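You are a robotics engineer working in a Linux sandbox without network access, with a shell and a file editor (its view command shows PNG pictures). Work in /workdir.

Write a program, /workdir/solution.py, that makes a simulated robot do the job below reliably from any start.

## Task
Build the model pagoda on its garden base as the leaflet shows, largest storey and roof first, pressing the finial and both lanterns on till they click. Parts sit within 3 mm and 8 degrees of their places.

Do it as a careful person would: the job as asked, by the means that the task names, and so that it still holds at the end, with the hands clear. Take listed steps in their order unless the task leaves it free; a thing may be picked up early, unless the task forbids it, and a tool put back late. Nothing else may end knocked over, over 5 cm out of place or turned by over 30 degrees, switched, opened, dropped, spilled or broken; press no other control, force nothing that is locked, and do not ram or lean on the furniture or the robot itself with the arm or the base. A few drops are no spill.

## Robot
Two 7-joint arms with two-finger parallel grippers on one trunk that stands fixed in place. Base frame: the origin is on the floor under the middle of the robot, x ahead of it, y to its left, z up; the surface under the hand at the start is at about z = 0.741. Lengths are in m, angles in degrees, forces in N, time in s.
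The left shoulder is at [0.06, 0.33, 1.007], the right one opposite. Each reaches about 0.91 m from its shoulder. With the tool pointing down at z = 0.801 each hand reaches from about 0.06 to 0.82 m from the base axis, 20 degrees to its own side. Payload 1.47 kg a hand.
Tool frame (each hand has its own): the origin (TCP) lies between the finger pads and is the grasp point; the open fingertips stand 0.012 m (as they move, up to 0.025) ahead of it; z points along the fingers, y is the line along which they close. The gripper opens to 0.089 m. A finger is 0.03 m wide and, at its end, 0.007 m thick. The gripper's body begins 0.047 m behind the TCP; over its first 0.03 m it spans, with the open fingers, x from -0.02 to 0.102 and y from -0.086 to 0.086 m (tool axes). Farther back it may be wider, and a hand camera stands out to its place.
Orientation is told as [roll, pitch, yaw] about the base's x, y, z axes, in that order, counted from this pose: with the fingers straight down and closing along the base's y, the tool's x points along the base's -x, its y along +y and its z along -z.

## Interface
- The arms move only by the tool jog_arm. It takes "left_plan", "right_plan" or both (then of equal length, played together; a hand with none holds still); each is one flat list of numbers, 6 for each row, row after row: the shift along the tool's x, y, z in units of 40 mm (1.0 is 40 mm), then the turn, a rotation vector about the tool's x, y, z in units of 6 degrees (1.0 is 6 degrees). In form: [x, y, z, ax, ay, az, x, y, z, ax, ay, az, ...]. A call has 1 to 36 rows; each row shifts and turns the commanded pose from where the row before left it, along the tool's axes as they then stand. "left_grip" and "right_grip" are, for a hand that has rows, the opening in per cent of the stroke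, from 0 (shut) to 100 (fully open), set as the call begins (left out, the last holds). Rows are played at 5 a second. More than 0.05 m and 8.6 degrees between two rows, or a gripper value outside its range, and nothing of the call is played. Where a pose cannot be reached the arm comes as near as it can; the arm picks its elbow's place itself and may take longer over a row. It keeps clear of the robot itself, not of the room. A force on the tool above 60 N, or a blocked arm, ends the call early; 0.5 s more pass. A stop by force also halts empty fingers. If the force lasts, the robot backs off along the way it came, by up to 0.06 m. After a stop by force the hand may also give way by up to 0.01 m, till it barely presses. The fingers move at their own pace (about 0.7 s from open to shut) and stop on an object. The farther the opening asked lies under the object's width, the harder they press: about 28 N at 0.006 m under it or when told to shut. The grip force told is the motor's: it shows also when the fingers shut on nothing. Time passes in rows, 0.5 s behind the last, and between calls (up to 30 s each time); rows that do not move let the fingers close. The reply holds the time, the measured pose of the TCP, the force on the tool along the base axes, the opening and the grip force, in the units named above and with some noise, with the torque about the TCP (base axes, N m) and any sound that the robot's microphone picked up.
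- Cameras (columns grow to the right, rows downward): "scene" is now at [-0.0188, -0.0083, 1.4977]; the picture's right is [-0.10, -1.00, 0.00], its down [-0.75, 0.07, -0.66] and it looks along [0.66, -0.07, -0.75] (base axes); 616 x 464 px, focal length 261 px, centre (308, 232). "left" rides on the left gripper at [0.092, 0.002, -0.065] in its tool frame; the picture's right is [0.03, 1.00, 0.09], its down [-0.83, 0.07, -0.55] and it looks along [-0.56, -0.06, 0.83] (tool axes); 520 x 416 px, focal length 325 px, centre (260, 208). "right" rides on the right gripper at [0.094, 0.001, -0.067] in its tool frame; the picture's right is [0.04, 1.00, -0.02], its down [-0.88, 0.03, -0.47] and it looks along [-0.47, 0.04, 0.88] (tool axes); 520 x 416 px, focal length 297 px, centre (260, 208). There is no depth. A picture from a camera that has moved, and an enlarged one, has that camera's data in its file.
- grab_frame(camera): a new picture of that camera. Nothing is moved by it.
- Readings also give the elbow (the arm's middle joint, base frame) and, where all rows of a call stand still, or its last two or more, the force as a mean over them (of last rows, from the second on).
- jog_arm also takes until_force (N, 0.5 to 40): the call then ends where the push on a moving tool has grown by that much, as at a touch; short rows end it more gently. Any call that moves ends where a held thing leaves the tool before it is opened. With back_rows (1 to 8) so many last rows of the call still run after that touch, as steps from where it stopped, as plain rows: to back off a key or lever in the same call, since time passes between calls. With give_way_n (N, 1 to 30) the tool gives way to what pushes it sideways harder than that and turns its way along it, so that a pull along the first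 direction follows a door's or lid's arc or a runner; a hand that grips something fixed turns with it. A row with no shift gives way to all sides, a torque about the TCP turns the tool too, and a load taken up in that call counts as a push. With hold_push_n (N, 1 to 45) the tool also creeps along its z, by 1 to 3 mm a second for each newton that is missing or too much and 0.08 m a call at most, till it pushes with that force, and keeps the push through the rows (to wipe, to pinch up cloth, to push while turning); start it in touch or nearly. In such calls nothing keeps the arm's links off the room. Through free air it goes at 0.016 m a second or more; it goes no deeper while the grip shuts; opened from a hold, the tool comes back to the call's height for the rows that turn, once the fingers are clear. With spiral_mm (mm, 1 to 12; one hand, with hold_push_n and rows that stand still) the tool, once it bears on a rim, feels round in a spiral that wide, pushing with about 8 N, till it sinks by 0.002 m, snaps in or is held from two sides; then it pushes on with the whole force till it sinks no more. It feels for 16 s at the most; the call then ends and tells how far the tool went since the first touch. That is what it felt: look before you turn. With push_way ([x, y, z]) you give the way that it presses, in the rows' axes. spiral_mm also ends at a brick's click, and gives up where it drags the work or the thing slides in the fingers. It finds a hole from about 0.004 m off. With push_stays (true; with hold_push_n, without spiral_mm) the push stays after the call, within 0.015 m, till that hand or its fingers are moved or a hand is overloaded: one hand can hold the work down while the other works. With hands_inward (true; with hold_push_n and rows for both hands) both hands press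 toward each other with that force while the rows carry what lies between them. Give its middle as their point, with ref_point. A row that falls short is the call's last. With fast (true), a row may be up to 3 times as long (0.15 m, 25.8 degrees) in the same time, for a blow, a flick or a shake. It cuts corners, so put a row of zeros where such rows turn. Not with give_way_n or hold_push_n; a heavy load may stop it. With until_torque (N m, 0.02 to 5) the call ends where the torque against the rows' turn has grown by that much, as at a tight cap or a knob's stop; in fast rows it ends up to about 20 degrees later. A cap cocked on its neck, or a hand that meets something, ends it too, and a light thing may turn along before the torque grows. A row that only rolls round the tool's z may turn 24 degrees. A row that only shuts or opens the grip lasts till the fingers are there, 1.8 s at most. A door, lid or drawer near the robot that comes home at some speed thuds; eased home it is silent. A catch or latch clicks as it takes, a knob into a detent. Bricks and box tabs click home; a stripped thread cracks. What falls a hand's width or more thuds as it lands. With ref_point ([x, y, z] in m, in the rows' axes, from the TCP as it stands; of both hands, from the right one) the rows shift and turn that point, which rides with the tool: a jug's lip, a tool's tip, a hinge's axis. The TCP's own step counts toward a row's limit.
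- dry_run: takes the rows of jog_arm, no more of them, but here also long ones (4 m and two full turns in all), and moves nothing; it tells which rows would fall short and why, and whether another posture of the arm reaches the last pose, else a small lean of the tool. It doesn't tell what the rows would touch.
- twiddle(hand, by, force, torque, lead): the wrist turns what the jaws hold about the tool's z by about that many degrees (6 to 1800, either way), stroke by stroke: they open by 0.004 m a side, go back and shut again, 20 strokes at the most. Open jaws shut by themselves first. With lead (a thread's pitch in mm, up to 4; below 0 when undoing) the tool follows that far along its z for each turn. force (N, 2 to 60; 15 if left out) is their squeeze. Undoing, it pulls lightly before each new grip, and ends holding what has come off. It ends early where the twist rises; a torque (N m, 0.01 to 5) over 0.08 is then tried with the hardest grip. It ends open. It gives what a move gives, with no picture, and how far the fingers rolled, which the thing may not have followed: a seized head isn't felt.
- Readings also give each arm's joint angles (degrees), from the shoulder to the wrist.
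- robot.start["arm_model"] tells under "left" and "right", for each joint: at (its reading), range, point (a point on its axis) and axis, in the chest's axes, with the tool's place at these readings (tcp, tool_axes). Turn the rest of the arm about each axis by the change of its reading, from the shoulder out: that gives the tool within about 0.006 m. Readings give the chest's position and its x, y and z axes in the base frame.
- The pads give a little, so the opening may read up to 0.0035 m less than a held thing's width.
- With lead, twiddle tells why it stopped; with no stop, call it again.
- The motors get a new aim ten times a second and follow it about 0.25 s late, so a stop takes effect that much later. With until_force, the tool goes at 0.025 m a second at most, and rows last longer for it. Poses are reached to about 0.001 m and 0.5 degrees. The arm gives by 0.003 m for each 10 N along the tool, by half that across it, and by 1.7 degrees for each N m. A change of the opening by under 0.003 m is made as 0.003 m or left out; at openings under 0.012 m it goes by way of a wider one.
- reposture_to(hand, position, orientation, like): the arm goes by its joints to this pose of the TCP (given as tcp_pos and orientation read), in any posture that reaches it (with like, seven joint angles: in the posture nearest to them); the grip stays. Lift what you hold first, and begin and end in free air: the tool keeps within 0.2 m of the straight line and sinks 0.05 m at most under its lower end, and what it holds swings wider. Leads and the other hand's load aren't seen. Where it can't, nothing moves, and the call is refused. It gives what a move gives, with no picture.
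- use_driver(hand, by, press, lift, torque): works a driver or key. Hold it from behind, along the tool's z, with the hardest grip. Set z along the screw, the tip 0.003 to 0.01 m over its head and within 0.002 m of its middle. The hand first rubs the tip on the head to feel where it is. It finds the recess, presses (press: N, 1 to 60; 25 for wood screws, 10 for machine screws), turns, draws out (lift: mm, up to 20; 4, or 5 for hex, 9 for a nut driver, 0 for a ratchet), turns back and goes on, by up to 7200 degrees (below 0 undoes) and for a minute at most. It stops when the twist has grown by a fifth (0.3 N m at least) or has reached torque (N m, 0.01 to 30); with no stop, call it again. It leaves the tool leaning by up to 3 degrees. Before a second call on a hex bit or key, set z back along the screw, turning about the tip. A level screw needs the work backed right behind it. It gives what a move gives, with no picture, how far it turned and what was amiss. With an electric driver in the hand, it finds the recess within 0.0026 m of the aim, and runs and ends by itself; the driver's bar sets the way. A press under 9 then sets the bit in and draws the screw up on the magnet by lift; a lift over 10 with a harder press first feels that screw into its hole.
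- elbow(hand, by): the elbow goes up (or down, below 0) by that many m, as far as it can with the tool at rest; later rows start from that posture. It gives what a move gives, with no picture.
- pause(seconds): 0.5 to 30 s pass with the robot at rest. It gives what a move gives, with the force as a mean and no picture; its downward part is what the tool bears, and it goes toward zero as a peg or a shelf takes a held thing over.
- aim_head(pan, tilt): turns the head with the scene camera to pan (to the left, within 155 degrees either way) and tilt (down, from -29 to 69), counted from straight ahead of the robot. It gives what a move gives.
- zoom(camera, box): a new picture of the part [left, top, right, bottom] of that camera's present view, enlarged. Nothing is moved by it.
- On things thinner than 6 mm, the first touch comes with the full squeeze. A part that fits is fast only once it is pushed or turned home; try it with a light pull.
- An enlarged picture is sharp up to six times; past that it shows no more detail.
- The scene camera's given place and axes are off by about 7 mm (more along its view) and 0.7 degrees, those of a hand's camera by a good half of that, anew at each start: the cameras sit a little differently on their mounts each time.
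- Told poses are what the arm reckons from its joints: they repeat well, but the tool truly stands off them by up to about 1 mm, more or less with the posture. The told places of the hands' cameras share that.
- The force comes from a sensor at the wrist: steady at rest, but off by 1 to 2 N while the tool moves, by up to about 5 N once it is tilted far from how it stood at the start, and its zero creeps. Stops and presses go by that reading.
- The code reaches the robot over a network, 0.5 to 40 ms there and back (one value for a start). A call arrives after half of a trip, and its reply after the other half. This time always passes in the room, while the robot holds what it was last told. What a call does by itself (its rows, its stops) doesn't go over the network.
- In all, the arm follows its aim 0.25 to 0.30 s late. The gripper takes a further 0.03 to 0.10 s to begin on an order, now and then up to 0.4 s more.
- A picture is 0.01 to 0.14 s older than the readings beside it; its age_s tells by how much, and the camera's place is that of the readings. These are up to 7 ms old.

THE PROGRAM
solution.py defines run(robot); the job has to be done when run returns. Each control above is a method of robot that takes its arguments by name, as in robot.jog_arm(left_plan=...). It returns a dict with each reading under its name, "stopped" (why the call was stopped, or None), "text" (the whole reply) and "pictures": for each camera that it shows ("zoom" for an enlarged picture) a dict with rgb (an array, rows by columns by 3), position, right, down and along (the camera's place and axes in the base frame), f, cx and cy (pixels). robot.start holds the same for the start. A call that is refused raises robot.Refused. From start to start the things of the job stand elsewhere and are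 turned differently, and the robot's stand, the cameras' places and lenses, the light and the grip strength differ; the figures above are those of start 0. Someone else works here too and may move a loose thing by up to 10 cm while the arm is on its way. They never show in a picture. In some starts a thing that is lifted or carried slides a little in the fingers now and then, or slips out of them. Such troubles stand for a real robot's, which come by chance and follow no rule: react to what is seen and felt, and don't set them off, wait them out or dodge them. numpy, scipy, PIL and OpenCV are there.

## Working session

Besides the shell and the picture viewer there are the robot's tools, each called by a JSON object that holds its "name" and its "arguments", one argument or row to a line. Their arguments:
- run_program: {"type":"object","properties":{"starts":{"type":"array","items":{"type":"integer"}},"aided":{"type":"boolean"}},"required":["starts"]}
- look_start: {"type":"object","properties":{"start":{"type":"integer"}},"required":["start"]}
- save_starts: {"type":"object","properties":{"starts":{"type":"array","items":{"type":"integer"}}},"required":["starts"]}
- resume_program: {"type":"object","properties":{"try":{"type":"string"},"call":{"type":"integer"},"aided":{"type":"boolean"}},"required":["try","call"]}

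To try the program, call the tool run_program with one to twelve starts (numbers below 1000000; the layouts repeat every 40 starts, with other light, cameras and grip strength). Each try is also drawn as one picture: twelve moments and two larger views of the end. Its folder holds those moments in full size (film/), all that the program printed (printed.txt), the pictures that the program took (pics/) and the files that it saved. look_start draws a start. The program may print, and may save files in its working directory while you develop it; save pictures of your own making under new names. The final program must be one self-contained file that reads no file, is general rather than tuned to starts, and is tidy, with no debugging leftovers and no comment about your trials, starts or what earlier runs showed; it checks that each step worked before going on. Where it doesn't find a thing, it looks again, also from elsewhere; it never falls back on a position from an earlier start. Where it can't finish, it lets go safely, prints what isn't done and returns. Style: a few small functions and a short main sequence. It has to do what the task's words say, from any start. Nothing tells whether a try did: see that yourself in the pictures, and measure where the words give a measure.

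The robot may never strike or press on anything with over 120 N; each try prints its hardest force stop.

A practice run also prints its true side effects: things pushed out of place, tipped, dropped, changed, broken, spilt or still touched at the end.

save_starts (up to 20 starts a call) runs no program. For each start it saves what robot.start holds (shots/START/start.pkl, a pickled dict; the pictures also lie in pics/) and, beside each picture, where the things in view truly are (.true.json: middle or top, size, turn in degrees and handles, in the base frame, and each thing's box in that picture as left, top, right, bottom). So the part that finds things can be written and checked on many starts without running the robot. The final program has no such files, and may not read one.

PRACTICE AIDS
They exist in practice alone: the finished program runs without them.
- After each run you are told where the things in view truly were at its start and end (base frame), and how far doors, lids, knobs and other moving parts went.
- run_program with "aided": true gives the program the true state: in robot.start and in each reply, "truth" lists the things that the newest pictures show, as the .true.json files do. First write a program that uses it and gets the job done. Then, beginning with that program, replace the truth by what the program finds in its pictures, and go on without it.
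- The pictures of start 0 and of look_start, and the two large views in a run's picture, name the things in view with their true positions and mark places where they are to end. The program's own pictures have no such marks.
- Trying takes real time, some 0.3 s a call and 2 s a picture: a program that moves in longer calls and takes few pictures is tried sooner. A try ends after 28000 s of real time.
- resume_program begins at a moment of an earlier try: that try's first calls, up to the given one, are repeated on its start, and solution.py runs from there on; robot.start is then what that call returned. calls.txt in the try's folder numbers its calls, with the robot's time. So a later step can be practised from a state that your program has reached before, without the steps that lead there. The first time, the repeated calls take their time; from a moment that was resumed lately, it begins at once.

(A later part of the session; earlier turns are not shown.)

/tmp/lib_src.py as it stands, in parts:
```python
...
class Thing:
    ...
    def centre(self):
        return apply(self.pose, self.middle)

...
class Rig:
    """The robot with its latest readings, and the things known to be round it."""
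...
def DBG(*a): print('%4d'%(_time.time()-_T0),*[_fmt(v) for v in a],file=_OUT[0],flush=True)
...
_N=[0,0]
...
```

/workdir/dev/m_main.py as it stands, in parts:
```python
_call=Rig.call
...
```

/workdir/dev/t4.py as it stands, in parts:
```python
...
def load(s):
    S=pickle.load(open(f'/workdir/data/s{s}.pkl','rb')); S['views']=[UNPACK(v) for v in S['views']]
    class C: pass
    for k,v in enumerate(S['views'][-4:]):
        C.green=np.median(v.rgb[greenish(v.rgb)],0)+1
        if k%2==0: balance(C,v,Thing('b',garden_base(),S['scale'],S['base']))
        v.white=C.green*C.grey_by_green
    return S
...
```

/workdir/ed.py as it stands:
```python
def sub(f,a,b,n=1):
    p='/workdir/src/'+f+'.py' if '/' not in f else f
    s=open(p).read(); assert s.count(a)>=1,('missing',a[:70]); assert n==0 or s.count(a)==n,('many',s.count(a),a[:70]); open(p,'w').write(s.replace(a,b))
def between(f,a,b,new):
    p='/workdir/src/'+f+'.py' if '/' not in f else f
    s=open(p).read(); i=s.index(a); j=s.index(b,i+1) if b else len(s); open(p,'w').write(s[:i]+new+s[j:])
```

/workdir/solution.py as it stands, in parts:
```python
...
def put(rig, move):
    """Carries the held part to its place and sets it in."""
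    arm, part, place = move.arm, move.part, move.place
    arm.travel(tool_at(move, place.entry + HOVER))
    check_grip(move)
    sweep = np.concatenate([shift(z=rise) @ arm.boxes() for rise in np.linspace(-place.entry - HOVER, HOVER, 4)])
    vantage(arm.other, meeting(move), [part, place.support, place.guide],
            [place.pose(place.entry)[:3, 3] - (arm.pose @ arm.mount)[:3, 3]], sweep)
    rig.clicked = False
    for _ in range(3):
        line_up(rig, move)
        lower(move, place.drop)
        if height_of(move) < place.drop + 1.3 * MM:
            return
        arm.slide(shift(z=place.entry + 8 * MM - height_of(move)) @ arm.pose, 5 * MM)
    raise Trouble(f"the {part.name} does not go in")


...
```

```bash
cd /workdir && cat src/i_plan.py; cat mk.py dev/m_main.py dev/dbg.py dev/lib.py dev/show.py ed.py; ls runs
```

```text
# ---------------------------------------------------------------- where parts go and how to hold them

HOVER = 25 * MM


@dataclass
class Place:
    """Where a part is to go."""
    support: Thing
    offset: np.ndarray      # the part's pose in the support's frame
    entry: float = 0.0      # how far above that it first meets anything
    guide: Thing = None     # what it meets there, if not the support
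    clicks: bool = False
    drop: float = 0.0       # how far above its seat it is let go

    def pose(self, height=0.0):
        pose = shift(z=height) @ level(self.support.pose) @ self.offset
        if self.guide:
            pose[:2, 3] += (self.guide.top() - pose[:3, 3])[:2] * np.clip(height / self.entry, 0, 1)
        return pose


def places(rig):
    """The place of each part in the model."""
    base, mm = rig.base, rig.base.mm
    left, right, steps, *tower, pole, cap, spire, tip = rig.parts
    return {left: Place(base, shift(-81.5 * mm, 48 * mm, 13.44 * mm), 5.8 * mm, clicks=True, drop=1.5 * mm),
            right: Place(base, shift(-81.5 * mm, -48 * mm, 13.44 * mm), 5.8 * mm, clicks=True, drop=1.5 * mm),
            steps: Place(base, shift(-47.6 * mm, 0, 10.1 * mm), 14.8 * mm),
            **{part: Place(below, shift(z=below.shape.seat * mm), below.shape.entry * mm)
               for below, part in zip([base] + tower, tower)},
            pole: Place(base, shift(z=13.4 * mm), 200 * mm, tower[-2]),
            cap: Place(tower[-1], shift(z=tower[-1].shape.seat * mm), 57.6 * mm, pole, drop=6 * mm),
            spire: Place(cap, shift(z=cap.shape.seat * mm), 46.1 * mm, pole, drop=1 * mm),
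            tip: Place(spire, shift(z=spire.shape.seat * mm), 7.7 * mm, pole, clicks=True, drop=2 * mm)}


class Grips:
    """The ways to hold a part: tool poses in its frame, by turn about its axis and by kind of grip."""

    def __init__(self, part):
        self.part, self.turns, kinds = part, np.arange(0, 360, min(part.shape.period, 180)), []
        for group, (band, pitch) in enumerate(itertools.product(part.shape.bands, range(-120, 121, 10))):
            width, length, low, high = np.array(band[:4]) * part.mm
            spots = np.stack(np.meshgrid(np.linspace(-0.47, 0.47, 15) * length, 0,
                                         np.linspace(-0.47, 0.47, 15) * (high - low)), -1).reshape(-1, 3)
            side, _, ahead = apply(inverse(attitude(0, pitch)), spots).T
            middle, area = (band[4:] or [np.eye(4)])[0] @ shift(z=(low + high) / 2), length * (high - low)
            for aside, depth in itertools.product(np.arange(-12, 13, 4) * MM, np.r_[-8:0:2, 0:6, 6:19:2] * MM):
                pinched = (np.abs(side - aside) < 14.5 * MM) & (ahead < depth - 1.3 * MM)
                firmness = pinched.mean() * area / min(area, 30 * MM * min(length, 12 * MM))
                if firmness > 0.1:
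                    weakness = 0.5 / min(firmness, 1) + abs(spots[pinched, 0].mean()) / 0.01 + abs(aside) / 0.05
                    weakness += ((pitch - 10) / 100) ** 2
                    tool = middle @ attitude(0, pitch) @ shift(aside, 0, depth - fingertips(width))
                    kinds.append((tool, width, weakness, group))
        tools, self.widths, self.weakness, groups = map(np.array, zip(*kinds))
        self.tools = np.array([turn("z", degrees) @ tools for degrees in self.turns])
        _, self.leaders, self.groups = np.unique(groups, return_index=True, return_inverse=True)

    def costs(self, rig, pose, rise, without=()):
        """How ill each arm, turn and kind of grip suits the part at this pose and up to so far above it."""
        tools, fixed = pose @ self.tools, rig.obstacles([self.part, *without])
        leaders = tools[:, self.leaders].reshape(-1, 4, 4)
        costs = np.array([(arm.effort(leaders, fixed) + arm.effort(shift(z=rise) @ leaders, fixed)) / 2
                          for arm in rig.arms]).reshape(2, len(tools), -1)[..., self.groups]
        for k, width in itertools.product(range(len(tools)), set(self.widths)):
            chosen = np.flatnonzero(np.isfinite(costs[:, k]).any(0) & (self.widths == width))
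            costs[:, k, chosen] += crowding(tools[k, chosen], width, 2.5 * MM, fixed)
            own = clearances(tools[k, chosen, None] @ hand_boxes(width + 4 * MM), pose @ self.part.boxes, MM)
            costs[:, k, chosen[own.min(1) < 0.3 * MM]] = np.inf
        return costs


def crowding(tools, width, gap, fixed):
    """How near the hand comes to obstacles, with the fingers on a part or opened by a gap on each side."""
    hand = np.concatenate([hand_boxes(width + 2 * gap), hand_boxes(width)[:2]])
    gaps = clearances(tools[:, None] @ hand, fixed, 10 * MM)
    return np.where(gaps.min(1) < 0.3 * MM, np.inf, 1.5 * ((1 - gaps / (10 * MM)) ** 4).sum(1))


@dataclass
class Move:
    """A part's way from where it lies to a place."""
    cost: float
    part: Thing
    arm: Arm
    tool: np.ndarray        # in the part's frame
    width: float
    place: Place


def best_move(rig, grips, taking, leaving, place):
    """The cheapest grip that serves for both taking and leaving a part."""
    turns = grips.turns - grips.turns[:, None]
    unlike = np.where(turns % grips.part.shape.period, np.inf, 0)[..., None]
    costs = taking[:, :, None] + leaving[:, None] + unlike + grips.weakness
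    arm, take, leave, kind = np.unravel_index(costs.argmin(), costs.shape)
    return Move(costs.min(), grips.part, rig.arms[arm], grips.tools[take, kind], grips.widths[kind],
                replace(place, offset=place.offset @ turn("z", turns[take, leave])))


def free_places(rig, part):
    """Places on the mat where a part has room to rest, in the ways that it can."""
    spots = np.stack(np.meshgrid(np.arange(-0.08, 0.081, 0.02), np.arange(-0.34, 0.341, 0.02), 0), -1).reshape(-1, 3)
    posts = np.array([rig.mat.pose @ frame(spot) @ box(1, 1, (5, 100)) for spot in spots])[:, None]
    room = clearances(posts, rig.obstacles(rig.things[:2]), 0.09).min(1) - 0.03 * np.abs(spots[:, 1])
    for _ in range(3):
        spot = spots[room.argmax()]
        if room.max() > part.radius:
            for lean in part.shape.leans:
                for yaw in (0, 180) if lean or part.shape.period == 360 else (0,):
                    yield Place(rig.mat, resting(part, spot, yaw, lean))
        room[np.linalg.norm(spots - spot, axis=1) < 0.08] = -1


def plan(rig, part, place):
    """The next move toward getting a part to its place: straight there, by way of a better grip, or making room."""
    grips = Grips(part)
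    taking, leaving = grips.costs(rig, part.pose, 2 * HOVER), grips.costs(rig, place.pose(place.drop), place.entry + HOVER)
    moves = [best_move(rig, grips, taking, leaving, place)]
    DBG('  plan', part.name, moves[0].cost, (taking + grips.weakness).min((1, 2)), (leaving + grips.weakness).min((1, 2)))
    if moves[0].cost > 5.5 and np.isfinite(taking).any() and not part.long:
        for stop in free_places(rig, part):
            resting_there = grips.costs(rig, stop.pose(), 2 * HOVER)
            moves.append(best_move(rig, grips, taking, resting_there, stop))
            moves[-1].cost += best_move(rig, grips, resting_there, leaving, place).cost
            DBG('  via', stop.pose(), moves[-1].cost)
    if min(move.cost for move in moves) > 7:
        for other in rig.loose():
            if other is not part and not other.long and np.linalg.norm(other.centre() - part.centre()) < 0.1:
                freed = best_move(rig, grips, grips.costs(rig, part.pose, 2 * HOVER, [other]), leaving, place)
                if freed.cost < 5:
                    moves += [replace(move, cost=move.cost + freed.cost) for move in moves_aside(rig, other)]
                    DBG('  aside', other.name, moves[-1].cost)
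    move = min(moves, key=lambda move: move.cost)
    if np.isinf(move.cost):
        raise Trouble(f"there is no room to grip the {part.name}")
    return move


def moves_aside(rig, part):
    grips = Grips(part)
    taking = grips.costs(rig, part.pose, 2 * HOVER)
    return [best_move(rig, grips, taking, grips.costs(rig, stop.pose(), 2 * HOVER), stop)
            for stop in free_places(rig, part) if angle(stop.offset[:3, 2], UP) < angle(part.pose[:3, 2], UP) + 45]


def plan_press(rig, part):
    """How the edges of the fingers, a little apart, can bear on both sides of a part's point."""
    width, fixed = 6.5 * part.mm, rig.obstacles([part])
    ways = list(itertools.product(range(0, 360, 15), (0, 90, -90), (0, 10, -10, 20, -20)))
    tools = np.array([frame(part.top()) @ attitude(heading, tilt + lean)
                      @ shift(15 * MM * np.sign(tilt), 0, 12 * MM * bool(tilt) - fingertips(width))
                      for heading, tilt, lean in ways])
    costs = [arm.effort(tools, fixed) + arm.effort(shift(z=2 * HOVER) @ tools, fixed) for arm in rig.arms]
    costs += crowding(shift(z=-6 * MM) @ tools, width, 0, fixed) + np.abs(ways) @ (0, 0.003, 0.05)
    arm, k = np.unravel_index(costs.argmin(), costs.shape)
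    DBG('  press plan', arm, ways[k], costs.min())
    if np.isinf(costs.min()):
        raise Trouble(f"there is no room to press the {part.name}")
    return Move(costs.min(), part, rig.arms[arm], inverse(part.pose) @ tools[k], width, None)
import sys,pickle
from build import source
upto=int(sys.argv[1]) if len(sys.argv)>1 else 99
res=[pickle.dumps(d.get('state',d)) for f in sys.argv[2:] for d in [pickle.load(open(f,'rb'))]]
import os
s=source(False,['m_main']+os.environ.get('X','').split())+'\nUPTO=%d\nRESUME=%r\n'%(upto,res); compile(s,'s','exec'); open('/workdir/solution.py','w').write(s)
for f,r in zip(sys.argv[2:],res): print(f,'call',pickle.loads(r)['calls'])
_call=Rig.call
def _counted(self,control,**a):
    _N[1]+=1
    r=_call(self,control,**a)
    s=[(k,r[k]) for k in r if 'sound' in k or 'heard' in k]
    if s or (r.get('stopped') and 'as much as' not in r['stopped']): DBG('   !!',_N[1],control,s,r.get('stopped'))
    return r
Rig.call=_counted
def run(robot):
    import traceback
    _OUT[0]=open('dbg.txt','w'); SNAPPING[0]=True; rig=None
    try:
        if RESUME: rig=RESTORE(robot,min(map(_pickle.loads,RESUME),key=lambda S:sum(np.abs(np.subtract(S['readings'][k],robot.start[k])).sum() for k in ('left_joint angles','right_joint angles','t') if k in robot.start)))
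        else: rig=Rig(robot); get_ready(rig); survey(rig)
        for k,(part,place) in enumerate(places(rig).items()):
            if part in rig.built: continue
            SAVE('state%02d'%k,STATE(rig)); DBG('=====',k,part.name,'call',_N[1],'t',rig.readings['t'])
            if k>=UPTO: break
            mount(rig,part,place)
    except Exception: DBG(traceback.format_exc()[-900:] if not isinstance(__import__('sys').exc_info()[1],Trouble) else 'ENDED')
    rig.call('aim_head',pan=150,tilt=0); DBG('done',rig.readings['t'])
import time as _time, pickle as _pickle, os as _os
def _fmt(a):
    if isinstance(a,np.ndarray) and a.shape==(4,4):
        return '<%.1f %.1f %.1f y%.1f t%.1f>'%(*(a[:3,3]*1000),bearing(a[:3,0]),angle(a[:3,2],UP))
    if isinstance(a,(float,np.floating)): return '%.3f'%a
    if isinstance(a,(list,tuple,np.ndarray)):
        if isinstance(a,np.ndarray) and a.ndim==0: return '%.4f'%a
        return '['+' '.join(('%.2f'%v if isinstance(v,(float,np.floating)) else _fmt(v)) for v in a)+']'
    return str(a)
_T0=_time.time()
_OUT=[None]
def DBG(*a): print('%4d'%(_time.time()-_T0),*[_fmt(v) for v in a],file=_OUT[0],flush=True)
def PACK(v): return dict(jpg=cv2.imencode('.png',v.rgb)[1],pose=v.pose,f=v.f,centre=v.centre,white=v.white,covers=v.covers)
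def UNPACK(d): return View(cv2.imdecode(d['jpg'],1),d['pose'],d['f'],d['centre'],d['white'],d['covers'])
def SAVE(n,o): _pickle.dump(o,open(n+'.pkl','wb'))
LASTMARK=[None]
def MARK(*a): LASTMARK[0]=a

_N=[0,0]
def OVERLAY(view,things,others,k=1,count=500,col=(0,255,255)):
    img=cv2.resize(view.rgb,None,fx=k,fy=k,interpolation=cv2.INTER_CUBIC)
    for t in things:
        if t.pose is None: continue
        p,_=outline(view,t,covers_of(view,t,others),count)
        for u,v in (view.project(apply(t.pose,p))+.5)*k-.5: img[int(round(v)),int(round(u))]=col
    return img
def STATE(rig):
    return dict(calls=_N[1],snaps=_N[0],readings={k:v for k,v in rig.readings.items() if k not in('pictures','truth')},first={c.name:{**c.first,'rgb':np.shape(c.first['rgb'])} for c in [rig.head]+[a.camera for a in rig.arms]},
      cams=[(c.correction,c.green,c.grey_by_green) for c in [rig.head]+[a.camera for a in rig.arms]],arms=[(a.mount,a.aim) for a in rig.arms],scale=rig.base.mm/MM,poses=[t.pose for t in rig.things],built=[rig.parts.index(p) for p in rig.built])
def RESTORE(robot,S):
    class R: start={**S['readings'],'pictures':{n:{**p,'rgb':np.zeros(p['rgb'],np.uint8)} for n,p in S['first'].items()}}
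    rig=Rig(R); rig.robot=robot; _N[:]=S['snaps'],S['calls']
    for c,v in zip([rig.head]+[a.camera for a in rig.arms],S['cams']): c.correction,c.green,c.grey_by_green=v
    for a,v in zip(rig.arms,S['arms']): a.mount,a.aim=v
    furnish(rig,S['poses'][3],S['scale'])
    for t,p in zip(rig.things,S['poses']): t.pose=p
    rig.built=[rig.parts[k] for k in S['built']]
    return rig
SNAPPING=[False]
def SNAP(name,views,things,rig):
    if not SNAPPING[0]: return
    _N[0]+=1; n='s%03d_%s_%s'%(_N[0],name,things[-1].name.replace(' ',''))
    cv2.imwrite(n+'.jpg',np.hstack([OVERLAY(v,things,rig.things) for v in views])[...,::-1],[1,96])
    SAVE(n,dict(state=STATE(rig),views=[dict(PACK(v),jpg=cv2.imencode('.jpg',v.rgb,[1,97])[1]) for v in views]))
import sys,json,pickle,glob,time
sys.path.insert(0,'/workdir')
from mont import mont
from build import source
open('/tmp/lib_src.py','w').write(source())
exec(compile(source(),'/tmp/lib_src.py','exec'))
np.set_printoptions(precision=3,suppress=True,linewidth=170)
def picture(f):
    d=json.load(open(f.replace('.png','.json'))); d['rgb']=cv2.imread(f)[...,::-1].copy(); return d
def pview(f,corr=np.eye(4),white=150.):
    p=picture(f); return View(p['rgb'],camera_pose(p)@corr,p['f'],np.array([p['cx'],p['cy']])-.5,np.ones(3)*white,np.zeros((0,4,3)))
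def draw(view,things,k=1,others=(),col=(0,255,255),count=1200,img=None):
    img=cv2.resize(view.rgb,None,fx=k,fy=k,interpolation=cv2.INTER_CUBIC if k>=1 else cv2.INTER_AREA) if img is None else img
    for t in things:
        if t.pose is None: continue
        p,_=outline(view,t,covers_of(view,t,others),count)
        for u,v in (view.project(apply(t.pose,p))+.5)*k-.5: img[int(round(v)),int(round(u))]=col
    return img
class Fake:
    class Refused(Exception): pass
    def __init__(s,n): s.start=pickle.load(open(f'/workdir/shots/{n%40}/start.pkl','rb'))
def put(arm,pose,width=None):
    q,ok=arm.kinematics.solve([pose]); R=arm.rig.readings; h=arm.hand
    R[h+'_tcp_pos']=pose[:3,3]; R[h+'_orientation']=Rotation.from_matrix((pose@turn('y',180))[:3,:3]).as_euler('xyz',degrees=True); R[h+'_joint angles']=q[0]
    if width is not None: R[h+'_width']=width
def snap(f):
    f=glob.glob('/workdir/runs/'+f+'*.pkl')[0]; D=pickle.load(open(f,'rb')); return RESTORE(None,D['state']),[UNPACK(v) for v in D['views']]
def six(T): return untwist(T)*np.repeat([1000,57.3],3)
from lib import *
import os
ims=[]; k=float(os.environ.get('K',1))
for f in sys.argv[1:]:
    n=os.path.basename(glob.glob('/workdir/runs/'+f+'*.pkl')[0])[:-4].split('_')[-1]
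    rig,V=snap(f); T=[p for p in rig.parts if p.name.replace(' ','')==n or p in rig.built or os.environ.get('ALL')]
    ims+=[draw(v,[rig.base]+T,k,rig.things,count=300) for v in V]
mont(ims,'../pics/m.png',int(os.environ.get('C',2)),1)
def sub(f,a,b,n=1):
    p='/workdir/src/'+f+'.py' if '/' not in f else f
    s=open(p).read(); assert s.count(a)>=1,('missing',a[:70]); assert n==0 or s.count(a)==n,('many',s.count(a),a[:70]); open(p,'w').write(s.replace(a,b))
def between(f,a,b,new):
    p='/workdir/src/'+f+'.py' if '/' not in f else f
    s=open(p).read(); i=s.index(a); j=s.index(b,i+1) if b else len(s); open(p,'w').write(s[:i]+new+s[j:])
003_start1
004_start10
006_start10
007_start10
008_start10
009_start10
010_start10
011_start10
012_start10
012_start7
013_start10
013_start18
013_start2
013_start23
013_start29
013_start3
013_start31
013_start36
013_start38
013_start9
014_start2
014_start38
015_start10
015_start3
016_start10
017_start3
018_start10
019_start10
019_start3
019_start38
019_start9
```

```bash
cd /workdir && cp -r src bak/src_3 && cut -c1-210 runs/019_start9/dbg.txt | tail -75; sed -n 195,240p runs/019_start9/calls.txt | cut -c1-200; cat build.py
```

```text
 307   press [-0.20 -0.20 6.30] [0.10 0.00 9.10]
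 308    !! 150 jog_arm [[heard snap]] None
 312 ===== 1 right lantern call 152 t 195.800
 324 inspect right lantern 0.545 <598.2 -433.3 764.2 y58.0 t86.0>
 333   plan right lantern 1.716 [inf 1.45] [0.55 0.52]
 333 move right lantern right 1.716 tool <-23.0 0.0 31.9 y0.0 t120.0> to <519.9 -126.9 769.7 y-1.4 t0.0>
 343   hover 0.443 <598.6 -433.2 764.1 y58.1 t86.0> <614.2 -408.6 826.4 y57.9 t154.2>
 346   down [-0.09 0.45 -0.42 1.02 2.96 2.15]
 348   gripped 20.090 20.100 16.4000 [-0.60 0.10 0.50]
 365   watch 0.480 off [0.72 -0.23 25.84 1.37 -0.22 -0.70] moved [1.12 0.18 -0.24 0.15 0.39 1.37]
 371   watch 0.458 off [0.35 0.03 4.91 0.03 -0.04 0.32] moved [0.02 0.03 0.14 0.33 0.01 -0.12]
 376   lower False [0.01 -0.14 1.71] [0.40 0.20 1.40]
 382   watch 0.547 off [-0.20 -0.29 1.58 -0.12 0.13 3.01] moved [-0.14 -0.10 1.58 -0.14 0.27 2.59]
 382   press plan 1 [30 0 0] 0.004
 391   hover 0.414 <519.3 -126.9 771.0 y1.6 t0.2> <519.4 -127.0 858.6 y30.0 t179.6>
 393   down [-0.25 0.01 -0.31 -3.35 -0.13 -0.01]
 393   press [0.00 0.00 0.00] [0.00 0.00 0.00]
 394   press [-0.10 0.00 2.20] [-0.40 0.20 -0.10]
 394   press [-0.20 -0.10 4.30] [0.00 -0.10 -0.10]
 395   press [-0.20 -0.10 6.40] [0.00 0.00 -0.10]
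 396   press [-0.50 -0.40 6.90] [-0.20 0.00 2.60]
 398   press [-0.40 0.00 6.90] [0.00 0.30 4.70]
 399   press [-0.50 -0.20 7.10] [-0.40 -0.50 7.80]
 401   press [-0.90 -0.50 7.20] [-0.70 -0.30 10.80]
 403   press [-0.60 -0.40 7.30] [0.00 -0.20 13.00]
 404    !! 208 jog_arm [[heard snap]] None
 409 ===== 2 stair call 210 t 268.700
 418 inspect stair 0.613 <614.1 -516.2 752.0 y-22.6 t13.7>
 420   plan stair 10.417 [inf 5.14] [2.43 2.42]
 420   via <635.5 -342.2 756.4 y-1.4 t0.0> 8.118
 421   via <635.5 -342.2 756.4 y178.6 t0.0> inf
 421   via <638.4 -222.2 756.4 y-1.4 t0.0> 8.149
 422   via <638.4 -222.2 756.4 y178.6 t0.0> inf
 422   via <555.5 -340.2 756.4 y-1.4 t0.0> 8.082
 422   via <555.5 -340.2 756.4 y178.6 t0.0> inf
 423 move stair right 8.082 tool <-6.7 0.0 32.1 y0.0 t140.0> to <555.5 -340.2 756.4 y-1.4 t0.0>
 431   hover 0.489 <614.6 -515.7 751.7 y-22.6 t13.7> <603.6 -528.6 817.7 y-32.7 t142.4>
 434   down [-0.52 -0.02 -0.06 -1.32 0.23 -1.47]
 436   gripped 28.643 28.800 22.0000 [0.20 0.30 0.60]
 446 refused right <548.3 -340.0 813.2 y-1.3 t140.0> [-0.68 15.85 -0.15 153.20 0.82 -29.05 -0.34]
 468   watch 0.272 off [0.20 -1.08 25.32 0.06 0.76 -0.30] moved [0.94 0.43 -0.34 -0.08 -0.74 0.26]
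 474   watch 0.252 off [-0.34 -0.21 4.97 0.29 0.55 0.37] moved [0.33 0.03 -0.29 0.28 -0.39 0.02]
 477   lower False [-0.59 -0.03 0.24] [0.10 -0.10 0.60]
 482   watch 0.458 off [-0.49 0.26 -0.18 -0.01 0.38 0.09] moved [0.14 0.28 -0.18 0.15 0.34 0.21]
 496 inspect stair 0.637 <554.6 -339.9 755.9 y-1.4 t0.5>
 498   plan stair 2.536 [inf 1.31] [2.43 2.42]
 498 move stair right 2.536 tool <-8.0 0.0 30.2 y0.0 t180.0> to <554.7 -80.1 766.4 y-1.4 t0.0>
 505   hover 0.372 <554.7 -339.6 755.6 y-1.3 t0.5> <546.3 -339.0 819.7 y-1.4 t179.2>
 507   down [0.08 -0.56 -0.12 3.13 3.26 0.92]
 510   gripped 28.643 28.800 21.8000 [-0.10 -0.20 0.30]
 525   watch 0.394 off [1.38 0.65 25.72 -0.26 -1.13 0.50] moved [0.81 -0.30 -0.33 -0.18 1.12 -0.44]
 532   watch 0.409 off [0.23 0.14 4.85 0.74 0.41 -0.31] moved [0.41 -0.40 0.23 0.59 -0.44 0.40]
 537   lower True [-0.02 -0.07 2.88] [-0.30 -0.10 0.80]
 541   watch 0.413 off [-0.29 -0.43 8.23 -0.06 0.24 0.34] moved [-0.12 0.35 0.44 -0.10 0.07 -0.24]
 546   watch 0.386 off [-0.66 0.06 4.67 -0.13 0.20 -0.37] moved [-0.38 -0.03 0.06 -0.06 -0.46 0.21]
 552   lower True [0.34 -0.02 2.19] [-0.10 -0.10 0.60]
 556   watch 0.390 off [1.04 0.11 8.24 0.03 0.09 0.21] moved [0.61 -0.04 -0.16 0.16 0.11 -0.59]
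 561   watch 0.359 off [-0.71 -0.53 4.36 -1.13 -0.12 0.80] moved [-0.59 -0.10 0.42 -1.16 -0.27 -0.59]
 567   lower True [-0.01 0.15 1.98] [0.10 0.20 0.90]
 569 TROUBLE the stair does not go in
 569 Traceback (most recent call last):
  File "solution.py", line 1724, in run
    mount(rig,part,place)
    ~~~~~^^^^^^^^^^^^^^^^
  File "solution.py", line 1642, in mount
    carry_out(rig, plan(rig, part, place))
    ~~~~~~~~~^^^^^^^^^^^^^^^^^^^^^^^^^^^^^
  File "solution.py", line 1625, in carry_out
    put(rig, move)
    ~~~^^^^^^^^^^^
  File "solution.py", line 1583, in put
    raise Trouble(f"the {part.name} does not go in")
<run_path>.Trouble: the stair does not go in

 573 done 382.100
195 254.7 s reposture_to
196 255.7 s pause
197 255.7 s grab_frame
198 255.8 s zoom
199 258.4 s jog_arm
200 259.2 s jog_arm
201 259.9 s jog_arm
202 260.7 s jog_arm
203 261.4 s jog_arm
204 262.2 s jog_arm
205 263.0 s jog_arm
206 263.7 s jog_arm
207 264.5 s jog_arm
208 265.2 s jog_arm
209 266.8 s jog_arm
210 268.7 s jog_arm
211 270.9 s reposture_to
212 272.2 s reposture_to
213 273.2 s pause
214 273.3 s grab_frame
215 273.3 s zoom
216 275.8 s reposture_to
217 276.8 s reposture_to
218 277.9 s pause
219 277.9 s grab_frame
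220 277.9 s zoom
221 284.1 s jog_arm
222 285.6 s reposture_to
223 287.7 s reposture_to
224 288.8 s pause
225 288.8 s grab_frame
226 288.8 s zoom
227 292.1 s jog_arm
228 293.2 s jog_arm
229 295.8 s jog_arm
230 298.7 s reposture_to
231 304.5 s jog_arm
232 308.6 s reposture_to
233 310.6 s reposture_to
234 311.6 s pause
235 311.6 s grab_frame
236 311.7 s grab_frame
237 311.7 s zoom
238 311.7 s zoom
239 313.1 s jog_arm
240 314.4 s jog_arm
import sys,glob,re
def source(final=False,extra=()):
    parts=[open(f).read().strip('\n') for f in sorted(glob.glob('/workdir/src/*.py'))]
    s='\n\n\n'.join(parts)+'\n'
    if final: return re.sub(r'^ *(DBG|SNAP|MARK)\(.*\n','',s,flags=re.M)
    return s+'\n\n'+'\n'.join(open('/workdir/dev/'+f+'.py').read() for f in ('dbg',*extra))
if __name__=='__main__':
    a=sys.argv[1:]
    s=source(a==['final'],[] if a==['final'] else a); compile(s,'solution.py','exec'); open('/workdir/solution.py','w').write(s); print(s.count('\n'),'lines')
```

```bash
cd /workdir && python3 - <<'E'
from ed import *
sub('/workdir/dev/m_main.py',"""    return r
Rig.call""","""    moved=[]
    for t in r.get('truth') or []:
        p=np.array(t.get('middle',t.get('centre',t.get('top',(0,0,0)))),float)*1000; n=t['name']
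        if n in _TRUE and np.abs(p-_TRUE[n]).max()>0.9: moved.append('%s %s'%(n,np.round(p-_TRUE[n],1)))
        if n not in _TRUE or np.abs(p-_TRUE[n]).max()>0.9: _TRUE[n]=p
    if len(moved)>1 or (moved and not any(a.load for a in self.arms)): DBG('   ~~',_N[1],control,*moved[:4],len(moved))
    return r
_TRUE={}
Rig.call""")
E
cat tab2.py | head -20; python3 -c "
import json;d=json.load(open([f for f in __import__('glob').glob('/workdir/shots/9/pics/*scene*.true.json')][0]));print(str(d)[:1500])"; python3 mk.py 3 runs/019_start9/state02.pkl
```

```text
import json,sys,collections,numpy as np
def truth(s):
    th={}
    for c in ['scene','left','right']:
        for t in json.load(open(f'/workdir/shots/{s}/pics/000_{c}.true.json'))['things']:
            th[(t['name'],tuple(t['centre']))]=t
    return list(th.values())
if __name__=='__main__':
  D=collections.defaultdict(list)
  for s in range(40):
    for t in truth(s): D[t['name']].append((s,t))
  for n,l in D.items():
    c=np.array([t['centre'] for s,t in l])
    print(n,len(l),c.min(0),c.max(0))
    print('   tilts',[(s,t['tilt']) for s,t in l if t['tilt']>0])
    print('   size',np.min([t['size'] for s,t in l],0),np.max([t['size'] for s,t in l],0))
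  for s in range(40):
    T=truth(s)
    p=[t for t in T if t['name']=='heart pillar'][0]
    print(s,p['centre'],p['size'],p['foot_top_z'],[(t['name'][-6:],t['centre'][:2],t['tilt'],round((t['foot_top_z'][0]-p['foot_top_z'][0])*1000)) for t in T if t['name'] in ('spire finial','stone lantern','ringed spire')])
{'time_s': 0.0, 'things': [{'name': 'pagoda storey', 'centre': [0.493, -0.207, 0.776], 'size': [0.05, 0.05, 0.039], 'yaw': 42.0, 'tilt': 0, 'foot_top_z': [0.756, 0.795], 'box': [339, 257, 360, 279]}, {'name': 'pagoda roof', 'centre': [0.629, 0.173, 0.766], 'size': [0.1, 0.1, 0.02], 'yaw': -4.0, 'tilt': 0, 'foot_top_z': [0.756, 0.776], 'box': [222, 240, 251, 263]}, {'name': 'pagoda storey', 'centre': [0.47, -0.288, 0.772], 'size': [0.045, 0.045, 0.032], 'yaw': -165.0, 'tilt': 0, 'foot_top_z': [0.756, 0.788], 'box': [364, 262, 384, 280]}, {'name': 'pagoda roof', 'centre': [0.508, 0.126, 0.766], 'size': [0.092, 0.092, 0.02], 'yaw': -87.0, 'tilt': 0, 'foot_top_z': [0.756, 0.776], 'box': [236, 264, 265, 291]}, {'name': 'pagoda storey', 'centre': [0.52, -0.474, 0.772], 'size': [0.04, 0.04, 0.032], 'yaw': -76.0, 'tilt': 0, 'foot_top_z': [0.756, 0.788], 'box': [412, 246, 431, 261]}, {'name': 'pagoda roof', 'centre': [0.51, 0.259, 0.766], 'size': [0.084, 0.084, 0.02], 'yaw': 93.0, 'tilt': 0, 'foot_top_z': [0.756, 0.776], 'box': [195, 268, 223, 294]}, {'name': 'pagoda storey', 'centre': [0.475, -0.356, 0.772], 'size': [0.035, 0.035, 0.032], 'yaw': -146.0, 'tilt': 0, 'foot_top_z': [0.756, 0.788], 'box': [385, 260, 402, 276]}, {'name': 'pagoda roof', 'centre': [0.631, 0.053, 0.766], 'size': [0.077, 0.077, 0.02], 'yaw': -29.0, 'tilt': 0, 'foot_top_z': [0.756, 0.776], 'box': [256, 238, 285, 258]}, {'name': 'pagoda storey', 'centre': [0.563, -0.197, 0.772], 'size': [0.031, 0.031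, 0.032], 'y
runs/019_start9/state02.pkl call 210
```

```bash
cd /workdir && python3 - <<'E'
from ed import *
between('/workdir/dev/m_main.py',"    moved=[]","    return r\n_TRUE","""    moved=[]; T=r.get('truth') or []
    for t in (T['things'] if isinstance(T,dict) and 'things' in T else T):
        p=np.array(t['centre'],float)*1000; L=_TRUE.setdefault(t['name'],[])
        if any(a.load is not None and np.linalg.norm(a.load.centre()*1000-p)<25 for a in self.arms):
            L[:]=[q for q in L if np.linalg.norm(q-p)>20]; continue
        k=min(range(len(L)),key=lambda k:np.linalg.norm(L[k]-p),default=None)
        if k is None or np.linalg.norm(L[k]-p)>20: L.append(p)
        elif np.abs(L[k]-p).max()>1.5: moved.append('%s %s'%(t['name'],np.round(p-L[k]))); L[k]=p
    if moved: DBG('   ~~',_N[1],control,*moved[:4],len(moved))
""")
E
cat dev/m_main.py | head -24; python3 mk.py 3 runs/019_start9/state02.pkl
```

```text
_call=Rig.call
def _counted(self,control,**a):
    _N[1]+=1
    r=_call(self,control,**a)
    s=[(k,r[k]) for k in r if 'sound' in k or 'heard' in k]
    if s or (r.get('stopped') and 'as much as' not in r['stopped']): DBG('   !!',_N[1],control,s,r.get('stopped'))
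    moved=[]; T=r.get('truth') or []
    for t in (T['things'] if isinstance(T,dict) and 'things' in T else T):
        p=np.array(t['centre'],float)*1000; L=_TRUE.setdefault(t['name'],[])
        if any(a.load is not None and np.linalg.norm(a.load.centre()*1000-p)<25 for a in self.arms):
            L[:]=[q for q in L if np.linalg.norm(q-p)>20]; continue
        k=min(range(len(L)),key=lambda k:np.linalg.norm(L[k]-p),default=None)
        if k is None or np.linalg.norm(L[k]-p)>20: L.append(p)
        elif np.abs(L[k]-p).max()>1.5: moved.append('%s %s'%(t['name'],np.round(p-L[k]))); L[k]=p
    if moved: DBG('   ~~',_N[1],control,*moved[:4],len(moved))
    return r
_TRUE={}
Rig.call=_counted
def run(robot):
    import traceback
    _OUT[0]=open('dbg.txt','w'); SNAPPING[0]=True; rig=None
    try:
        if RESUME: rig=RESTORE(robot,min(map(_pickle.loads,RESUME),key=lambda S:sum(np.abs(np.subtract(S['readings'][k],robot.start[k])).sum() for k in ('left_joint angles','right_joint angles','t') if k in robot.start)))
        else: rig=Rig(robot); get_ready(rig); survey(rig)
runs/019_start9/state02.pkl call 210
```

{"name": "resume_program", "arguments": {
  "try": "019_start9",
  "call": 210,
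  "aided": true
}}

```text
start 9: the program ran to its end; ended at 379 s after 103 calls; force stops 0; side effects: pg stairs is still touched; picture: runs/020_start9/film.png
truly, at the start (base frame, m): pagoda storey middle [0.493, -0.207, 0.776], turned 42.0 degrees; pagoda roof middle [0.629, 0.173, 0.766], turned -4.0 degrees; pagoda storey middle [0.47, -0.288, 0.772], turned -165.0 degrees; pagoda roof middle [0.508, 0.126, 0.766], turned -87.0 degrees; pagoda storey middle [0.52, -0.474, 0.772], turned -76.0 degrees; pagoda roof middle [0.51, 0.259, 0.766], turned 93.0 degrees; pagoda storey middle [0.475, -0.356, 0.772], turned -146.0 degrees; pagoda roof middle [0.631, 0.053, 0.766], turned -29.0 degrees; pagoda storey middle [0.563, -0.197, 0.772], turned 45.0 degrees; pagoda roof middle [0.658, 0.367, 0.763], turned 98.0 degrees; heart pillar middle [0.63, -0.469, 0.888], turned -106.0 degrees; spire block middle [0.573, -0.258, 0.762], turned -42.0 degrees; ringed spire middle [0.427, -0.492, 0.768], turned 142.0 degrees; stone stair middle [0.615, -0.518, 0.759], turned -114.0 degrees; spire finial middle [0.647, -0.513, 0.755], turned -100.0 degrees; stone lantern middle [0.655, -0.289, 0.775], turned -22.0 degrees
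truly, at the end (base frame, m): pagoda storey middle [0.495, -0.21, 0.776], turned 42.0 degrees; pagoda roof middle [0.631, 0.171, 0.766], turned -4.0 degrees; pagoda storey middle [0.472, -0.29, 0.772], turned -165.0 degrees; pagoda roof middle [0.51, 0.124, 0.766], turned -87.0 degrees; pagoda storey middle [0.522, -0.476, 0.772], turned -76.0 degrees; pagoda storey middle [0.477, -0.358, 0.772], turned -146.0 degrees; pagoda roof middle [0.633, 0.051, 0.766], turned -29.0 degrees; pagoda storey middle [0.565, -0.199, 0.772], turned 45.0 degrees; spire block middle [0.574, -0.26, 0.762], turned -42.0 degrees; stone stair middle [0.557, -0.082, 0.785], turned -92.0 degrees; stone lantern middle [0.527, -0.037, 0.789], turned -29.0 degrees; stone lantern middle [0.526, -0.133, 0.789], turned 156.0 degrees; green craft board middle [0.565, -0.082, 0.767], turned -91.0 degrees; garden base middle [0.587, -0.086, 0.771], turned -91.0 degrees; right pencil drawer middle [0.576, -0.167, 0.661], slid to 0.0425 (shut 0.0, open 0.3); calculator plus button middle [0.732, 0.027, 0.764], slid to -0.0 (shut 0.0, open 0.002)
truly, parts that move: right pencil drawer slides from 0 (shut) to 300 (open) mm: 42.5 at the start, 42.5 to 42.5 on the way, 42.5 at the end; calculator plus button slides from 0 (shut) to 2 (open) mm: -0 at the start, -0 to -0 on the way, -0 at the end
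```

```bash
cd /workdir && cut -c1-230 runs/020_start9/dbg.txt | head -40
```

```text
 247 ===== 2 stair call 210 t 268.700
 258 inspect stair 0.632 <614.1 -516.3 752.1 y-22.6 t13.8>
 260   plan stair 10.359 [inf 5.04] [2.43 2.42]
 260   via <635.5 -342.2 756.4 y-1.4 t0.0> 8.021
 260   via <635.5 -342.2 756.4 y178.6 t0.0> inf
 260   via <638.4 -222.2 756.4 y-1.4 t0.0> 8.051
 261   via <638.4 -222.2 756.4 y178.6 t0.0> inf
 261   via <555.5 -340.2 756.4 y-1.4 t0.0> 7.984
 262   via <555.5 -340.2 756.4 y178.6 t0.0> inf
 262 move stair right 7.984 tool <-6.7 0.0 32.1 y0.0 t140.0> to <555.5 -340.2 756.4 y-1.4 t0.0>
 270   hover 0.476 <614.4 -515.8 751.9 y-22.5 t13.8> <604.1 -528.2 817.8 y-32.5 t142.3>
 273   down [-0.29 0.57 -0.33 2.06 -0.92 -2.64]
 274   gripped 28.643 28.800 22.0000 [0.10 0.10 0.30]
 283 refused right <548.5 -340.5 813.6 y-1.2 t140.0> [-1.30 15.77 0.01 153.21 -0.08 -29.01 -0.01]
 300    ~~ 233 reposture_to pagoda storey [ 2. -3.  0.] pagoda roof [ 2. -2.  0.] pagoda storey [ 2. -2.  0.] pagoda roof [ 2. -2.  0.] 13
 304   watch 0.290 off [0.56 -0.50 25.46 -0.12 1.04 -0.39] moved [1.44 0.33 -0.10 -0.41 -1.10 0.27]
 310   watch 0.260 off [-0.51 -0.31 4.99 0.30 -0.06 0.53] moved [0.20 0.43 -0.32 0.58 0.11 -0.04]
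 312   lower False [0.38 -0.06 0.69] [0.50 -0.10 0.40]
 317   watch 0.442 off [0.23 -0.10 -0.18 -0.21 1.03 -0.40] moved [-0.03 0.01 -0.18 -0.48 1.11 -0.42]
 329 inspect stair 0.627 <555.4 -340.2 755.8 y-1.4 t0.4>
 331   plan stair 2.538 [inf 1.32] [2.43 2.42]
 331 move stair right 2.538 tool <-8.0 0.0 30.2 y0.0 t180.0> to <554.7 -80.1 766.4 y-1.4 t0.0>
 337   hover 0.368 <555.6 -339.8 755.7 y-1.4 t0.4> <547.5 -339.5 819.8 y-1.4 t179.6>
 339   down [0.43 0.23 0.27 0.40 0.06 0.61]
 341    ~~ 271 jog_arm heart pillar [ 1. -2.  0.] 1
 341   gripped 28.643 28.800 21.4000 [0.10 -0.20 0.40]
 357   watch 0.385 off [0.93 -0.72 24.53 -0.31 -0.93 0.21] moved [0.41 0.76 1.01 -0.19 0.93 -0.37]
 362   watch 0.405 off [-0.18 0.47 5.72 0.64 0.41 -0.08] moved [-0.38 -0.02 -0.88 0.55 -0.34 0.29]
 368   lower True [0.16 -0.59 2.82] [-0.10 0.20 0.80]
 372   watch 0.410 off [1.53 -0.24 7.52 -0.17 0.31 0.18] moved [1.71 -0.19 0.30 -0.31 -0.50 -0.26]
 377   watch 0.380 off [-2.33 -0.75 8.03 -0.06 -1.55 -0.15] moved [-3.20 0.78 -3.18 0.12 1.45 0.34]
 383   watch 0.405 off [-0.43 1.88 4.23 0.80 0.38 0.02] moved [-0.04 -1.41 0.60 0.85 -0.33 -0.20]
 389   jumped [0.40 0.45]
 389   watch 0.452 off [-0.76 0.13 9.69 0.54 -2.64 -0.06] moved [-1.54 -0.20 -4.90 0.66 2.42 0.04]
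 392 TROUBLE the stair cannot be lined up with its place
 392 ENDED
 395 done 378.900
```

View /workdir/runs/020_start9/film.png

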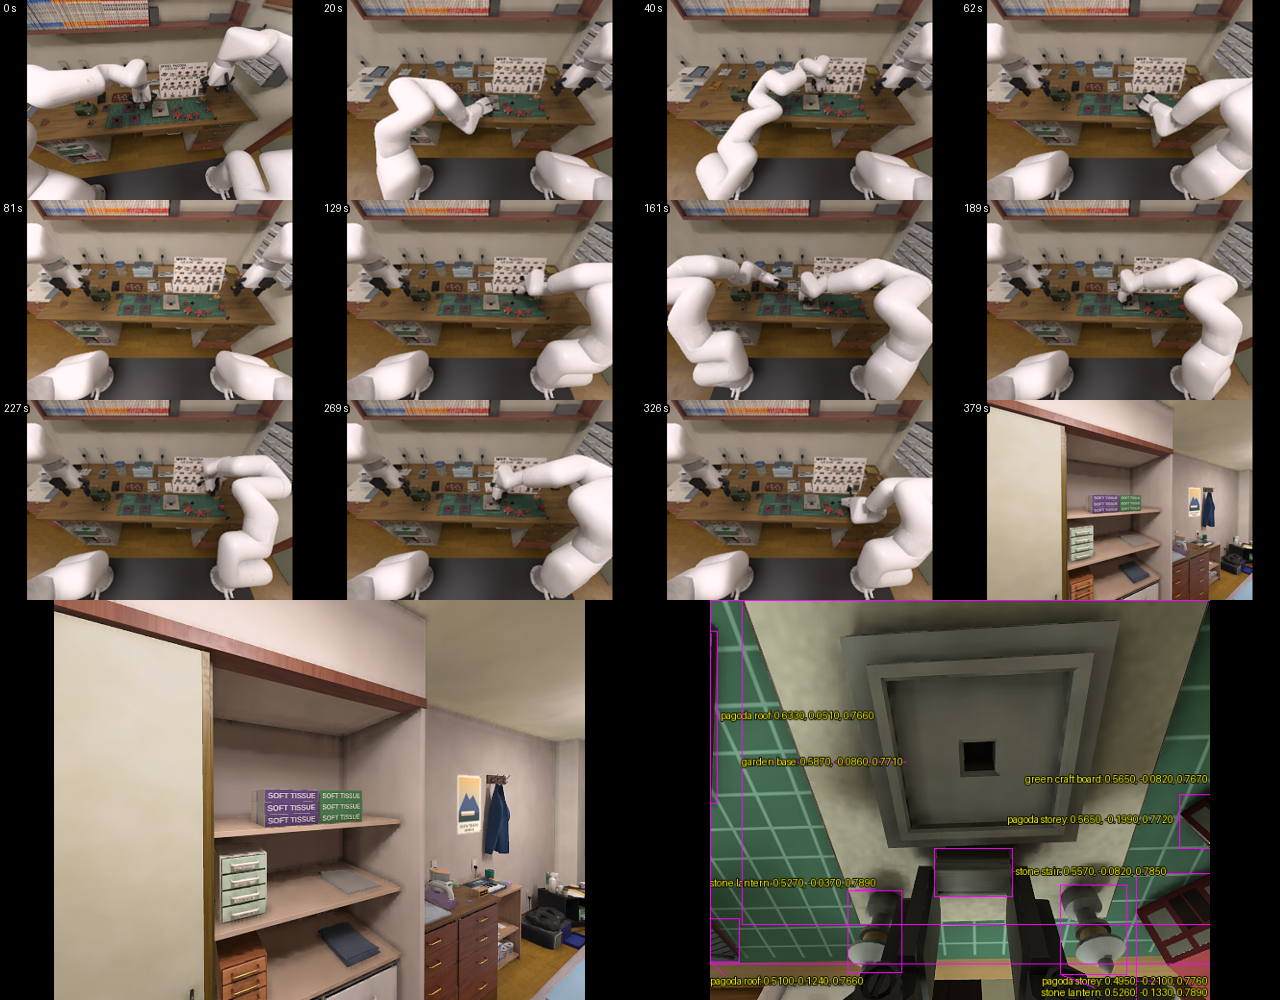

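```bash
cd /workdir && python3 - <<'E'
from ed import *
sub('/workdir/dev/m_main.py',"    r=_call(self,control,**a)\n","""    q0=self.readings.get(a.get('hand','')+'_joint angles')
    r=_call(self,control,**a)
    if control=='reposture_to':
        if not _MOVES: _MOVES.append(open('moves.txt','w'))
        print(_N[1],a['hand'],repr([q0,np.round(a['like'],1).tolist(),r[a['hand']+'_joint angles'],r[a['hand']+'_contact_force']]),r['text'][:0],file=_MOVES[0],flush=True)
""")
sub('/workdir/dev/m_main.py',"_TRUE={}","_TRUE={}; _MOVES=[]")
E
python3 mk.py 3 runs/019_start9/state02.pkl; sed -i 's/^    rig.clicked = False$/    raise Trouble("x")/' solution.py; grep -n 'Trouble("x")' solution.py
```

```text
runs/019_start9/state02.pkl call 210
1576:    raise Trouble("x")
```

{"name": "resume_program", "arguments": {
  "try": "019_start9",
  "call": 210,
  "aided": true
}}

```text
start 9: the program ran to its end; ended at 315 s after 25 calls; force stops 0; side effects: pg stairs is still touched; picture: runs/021_start9/film.png
truly, at the start (base frame, m): pagoda storey middle [0.493, -0.207, 0.776], turned 42.0 degrees; pagoda roof middle [0.629, 0.173, 0.766], turned -4.0 degrees; pagoda storey middle [0.47, -0.288, 0.772], turned -165.0 degrees; pagoda roof middle [0.508, 0.126, 0.766], turned -87.0 degrees; pagoda storey middle [0.52, -0.474, 0.772], turned -76.0 degrees; pagoda roof middle [0.51, 0.259, 0.766], turned 93.0 degrees; pagoda storey middle [0.475, -0.356, 0.772], turned -146.0 degrees; pagoda roof middle [0.631, 0.053, 0.766], turned -29.0 degrees; pagoda storey middle [0.563, -0.197, 0.772], turned 45.0 degrees; pagoda roof middle [0.658, 0.367, 0.763], turned 98.0 degrees; heart pillar middle [0.63, -0.469, 0.888], turned -106.0 degrees;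 spire block middle [0.573, -0.258, 0.762], turned -42.0 degrees; ringed spire middle [0.427, -0.492, 0.768], turned 142.0 degrees; stone stair middle [0.615, -0.518, 0.759], turned -114.0 degrees; spire finial middle [0.647, -0.513, 0.755], turned -100.0 degrees; stone lantern middle [0.655, -0.289, 0.775], turned -22.0 degrees
truly, at the end (base frame, m): pagoda storey middle [0.494, -0.21, 0.776], turned 42.0 degrees; pagoda storey middle [0.521, -0.476, 0.772], turned -76.0 degrees; pagoda storey middle [0.564, -0.2, 0.772], turned 45.0 degrees; spire block middle [0.574, -0.26, 0.762], turned -42.0 degrees; stone stair middle [0.558, -0.341, 0.789], turned -92.0 degrees; spire finial middle [0.647, -0.515, 0.755], turned -99.0 degrees; green craft board middle [0.565, -0.082, 0.767], turned -91.0 degrees; pagoda leaflet middle [0.792, -0.317, 0.881], turned -92.0 degrees
```

```bash
cd /workdir && cat runs/021_start9/moves.txt; tail -5 runs/021_start9/dbg.txt | cut -c1-200; ls runs/021_start9 runs/021_start9/film
```

```text
211 right [[24.0, 13.9, -0.1, 118.5, 0.0, 47.7, -6.2], [-35.9, -4.6, 4.5, 143.2, 28.9, 29.5, -66.4], [-32.9, -4.7, 1.6, 143.2, 28.4, 29.5, -66.0], [0.1, 0.2, 0.4]] 
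212 right [[-32.9, -4.7, 1.6, 143.2, 28.4, 29.5, -66.0], [-31.6, 15.0, 6.9, 127.1, 25.4, 23.8, -58.5], [-28.8, 14.9, 3.9, 127.0, 26.9, 24.3, -59.7], [0.2, 0.3, 0.4]] 
216 right [[-28.8, 14.9, 3.9, 127.0, 26.9, 24.3, -59.7], [-23.6, 15.0, 0.1, 165.1, -4.7, -60.1, -60.0], [-24.9, 14.5, 1.8, 165.2, -4.0, -59.4, -60.5], [0.0, 0.2, 0.5]] 
217 right [[-24.9, 14.5, 1.8, 165.2, -4.0, -59.4, -60.5], [-23.3, 27.0, 0.2, 161.9, -4.1, -68.8, -60.8], [-22.2, 26.7, -1.0, 161.9, -4.1, -68.5, -60.2], [0.3, 0.1, 0.5]] 
222 right [[-22.2, 26.7, -1.0, 162.0, -4.1, -68.4, -60.2], [-22.7, -3.4, -1.4, 167.4, -6.2, -43.9, -58.1], [-22.2, -3.5, -1.9, 167.4, -6.4, -43.7, -58.1], [0.3, 0.3, 0.7]] 
223 right [[-22.2, -3.5, -1.9, 167.4, -6.4, -43.7, -58.1], [-50.8, 27.1, 25.6, 132.3, -17.3, -12.3, 14.7], [-51.7, 27.3, 27.8, 132.7, -11.4, -12.5, 9.2], [0.2, 0.3, 0.9]] 
230 right [[-52.2, 24.5, 29.3, 132.9, -10.7, -9.7, 10.0], [-42.8, -20.4, 16.3, 139.2, 37.2, 29.4, -25.8], [-41.3, -20.3, 14.8, 139.1, 36.2, 29.5, -24.9], [0.2, 0.0, -0.2]] 
233 left [[-12.3, -32.2, -0.5, 123.4, -0.2, 88.8, -12.9], [60.7, 49.6, 0.7, 122.5, 8.0, -72.2, -61.7], [81.2, 52.9, -23.6, 123.1, 9.3, -70.2, -42.4], [1.2, 0.3, -0.1]] 
234 left [[81.2, 52.9, -23.6, 123.1, 9.3, -70.2, -42.4], [60.6, 56.9, 0.7, 118.1, 7.8, -75.1, -61.3], [60.7, 56.8, 0.7, 118.1, 7.9, -74.9, -61.3], [0.8, 0.0, 0.0]] 
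  39 refused right <548.3 -340.4 813.7 y-1.3 t140.2> [-0.84 15.57 -0.13 153.16 0.65 -28.49 -0.30]
  55    ~~ 233 reposture_to pagoda storey [ 1. -3.  0.] pagoda roof [ 2. -2.  0.] pagoda storey [ 2. -2.  0.] pagoda roof [ 2. -3.  0.] 14
  57 TROUBLE x
  57 ENDED
  60 done 315.100
runs/021_start9:
calls.txt
dbg.txt
film
film.png
moves.txt
pics
printed.txt
s016_inspect_stair.jpg
s016_inspect_stair.pkl
s017_hover_stair.jpg
s017_hover_stair.pkl
solution.py
state02.pkl

runs/021_start9/film:
00_267s.png
01_267s.png
02_286s.png
03_286s.png
04_286s.png
05_286s.png
06_307s.png
07_307s.png
08_307s.png
09_307s.png
10_315s.png
11_315s.png
```

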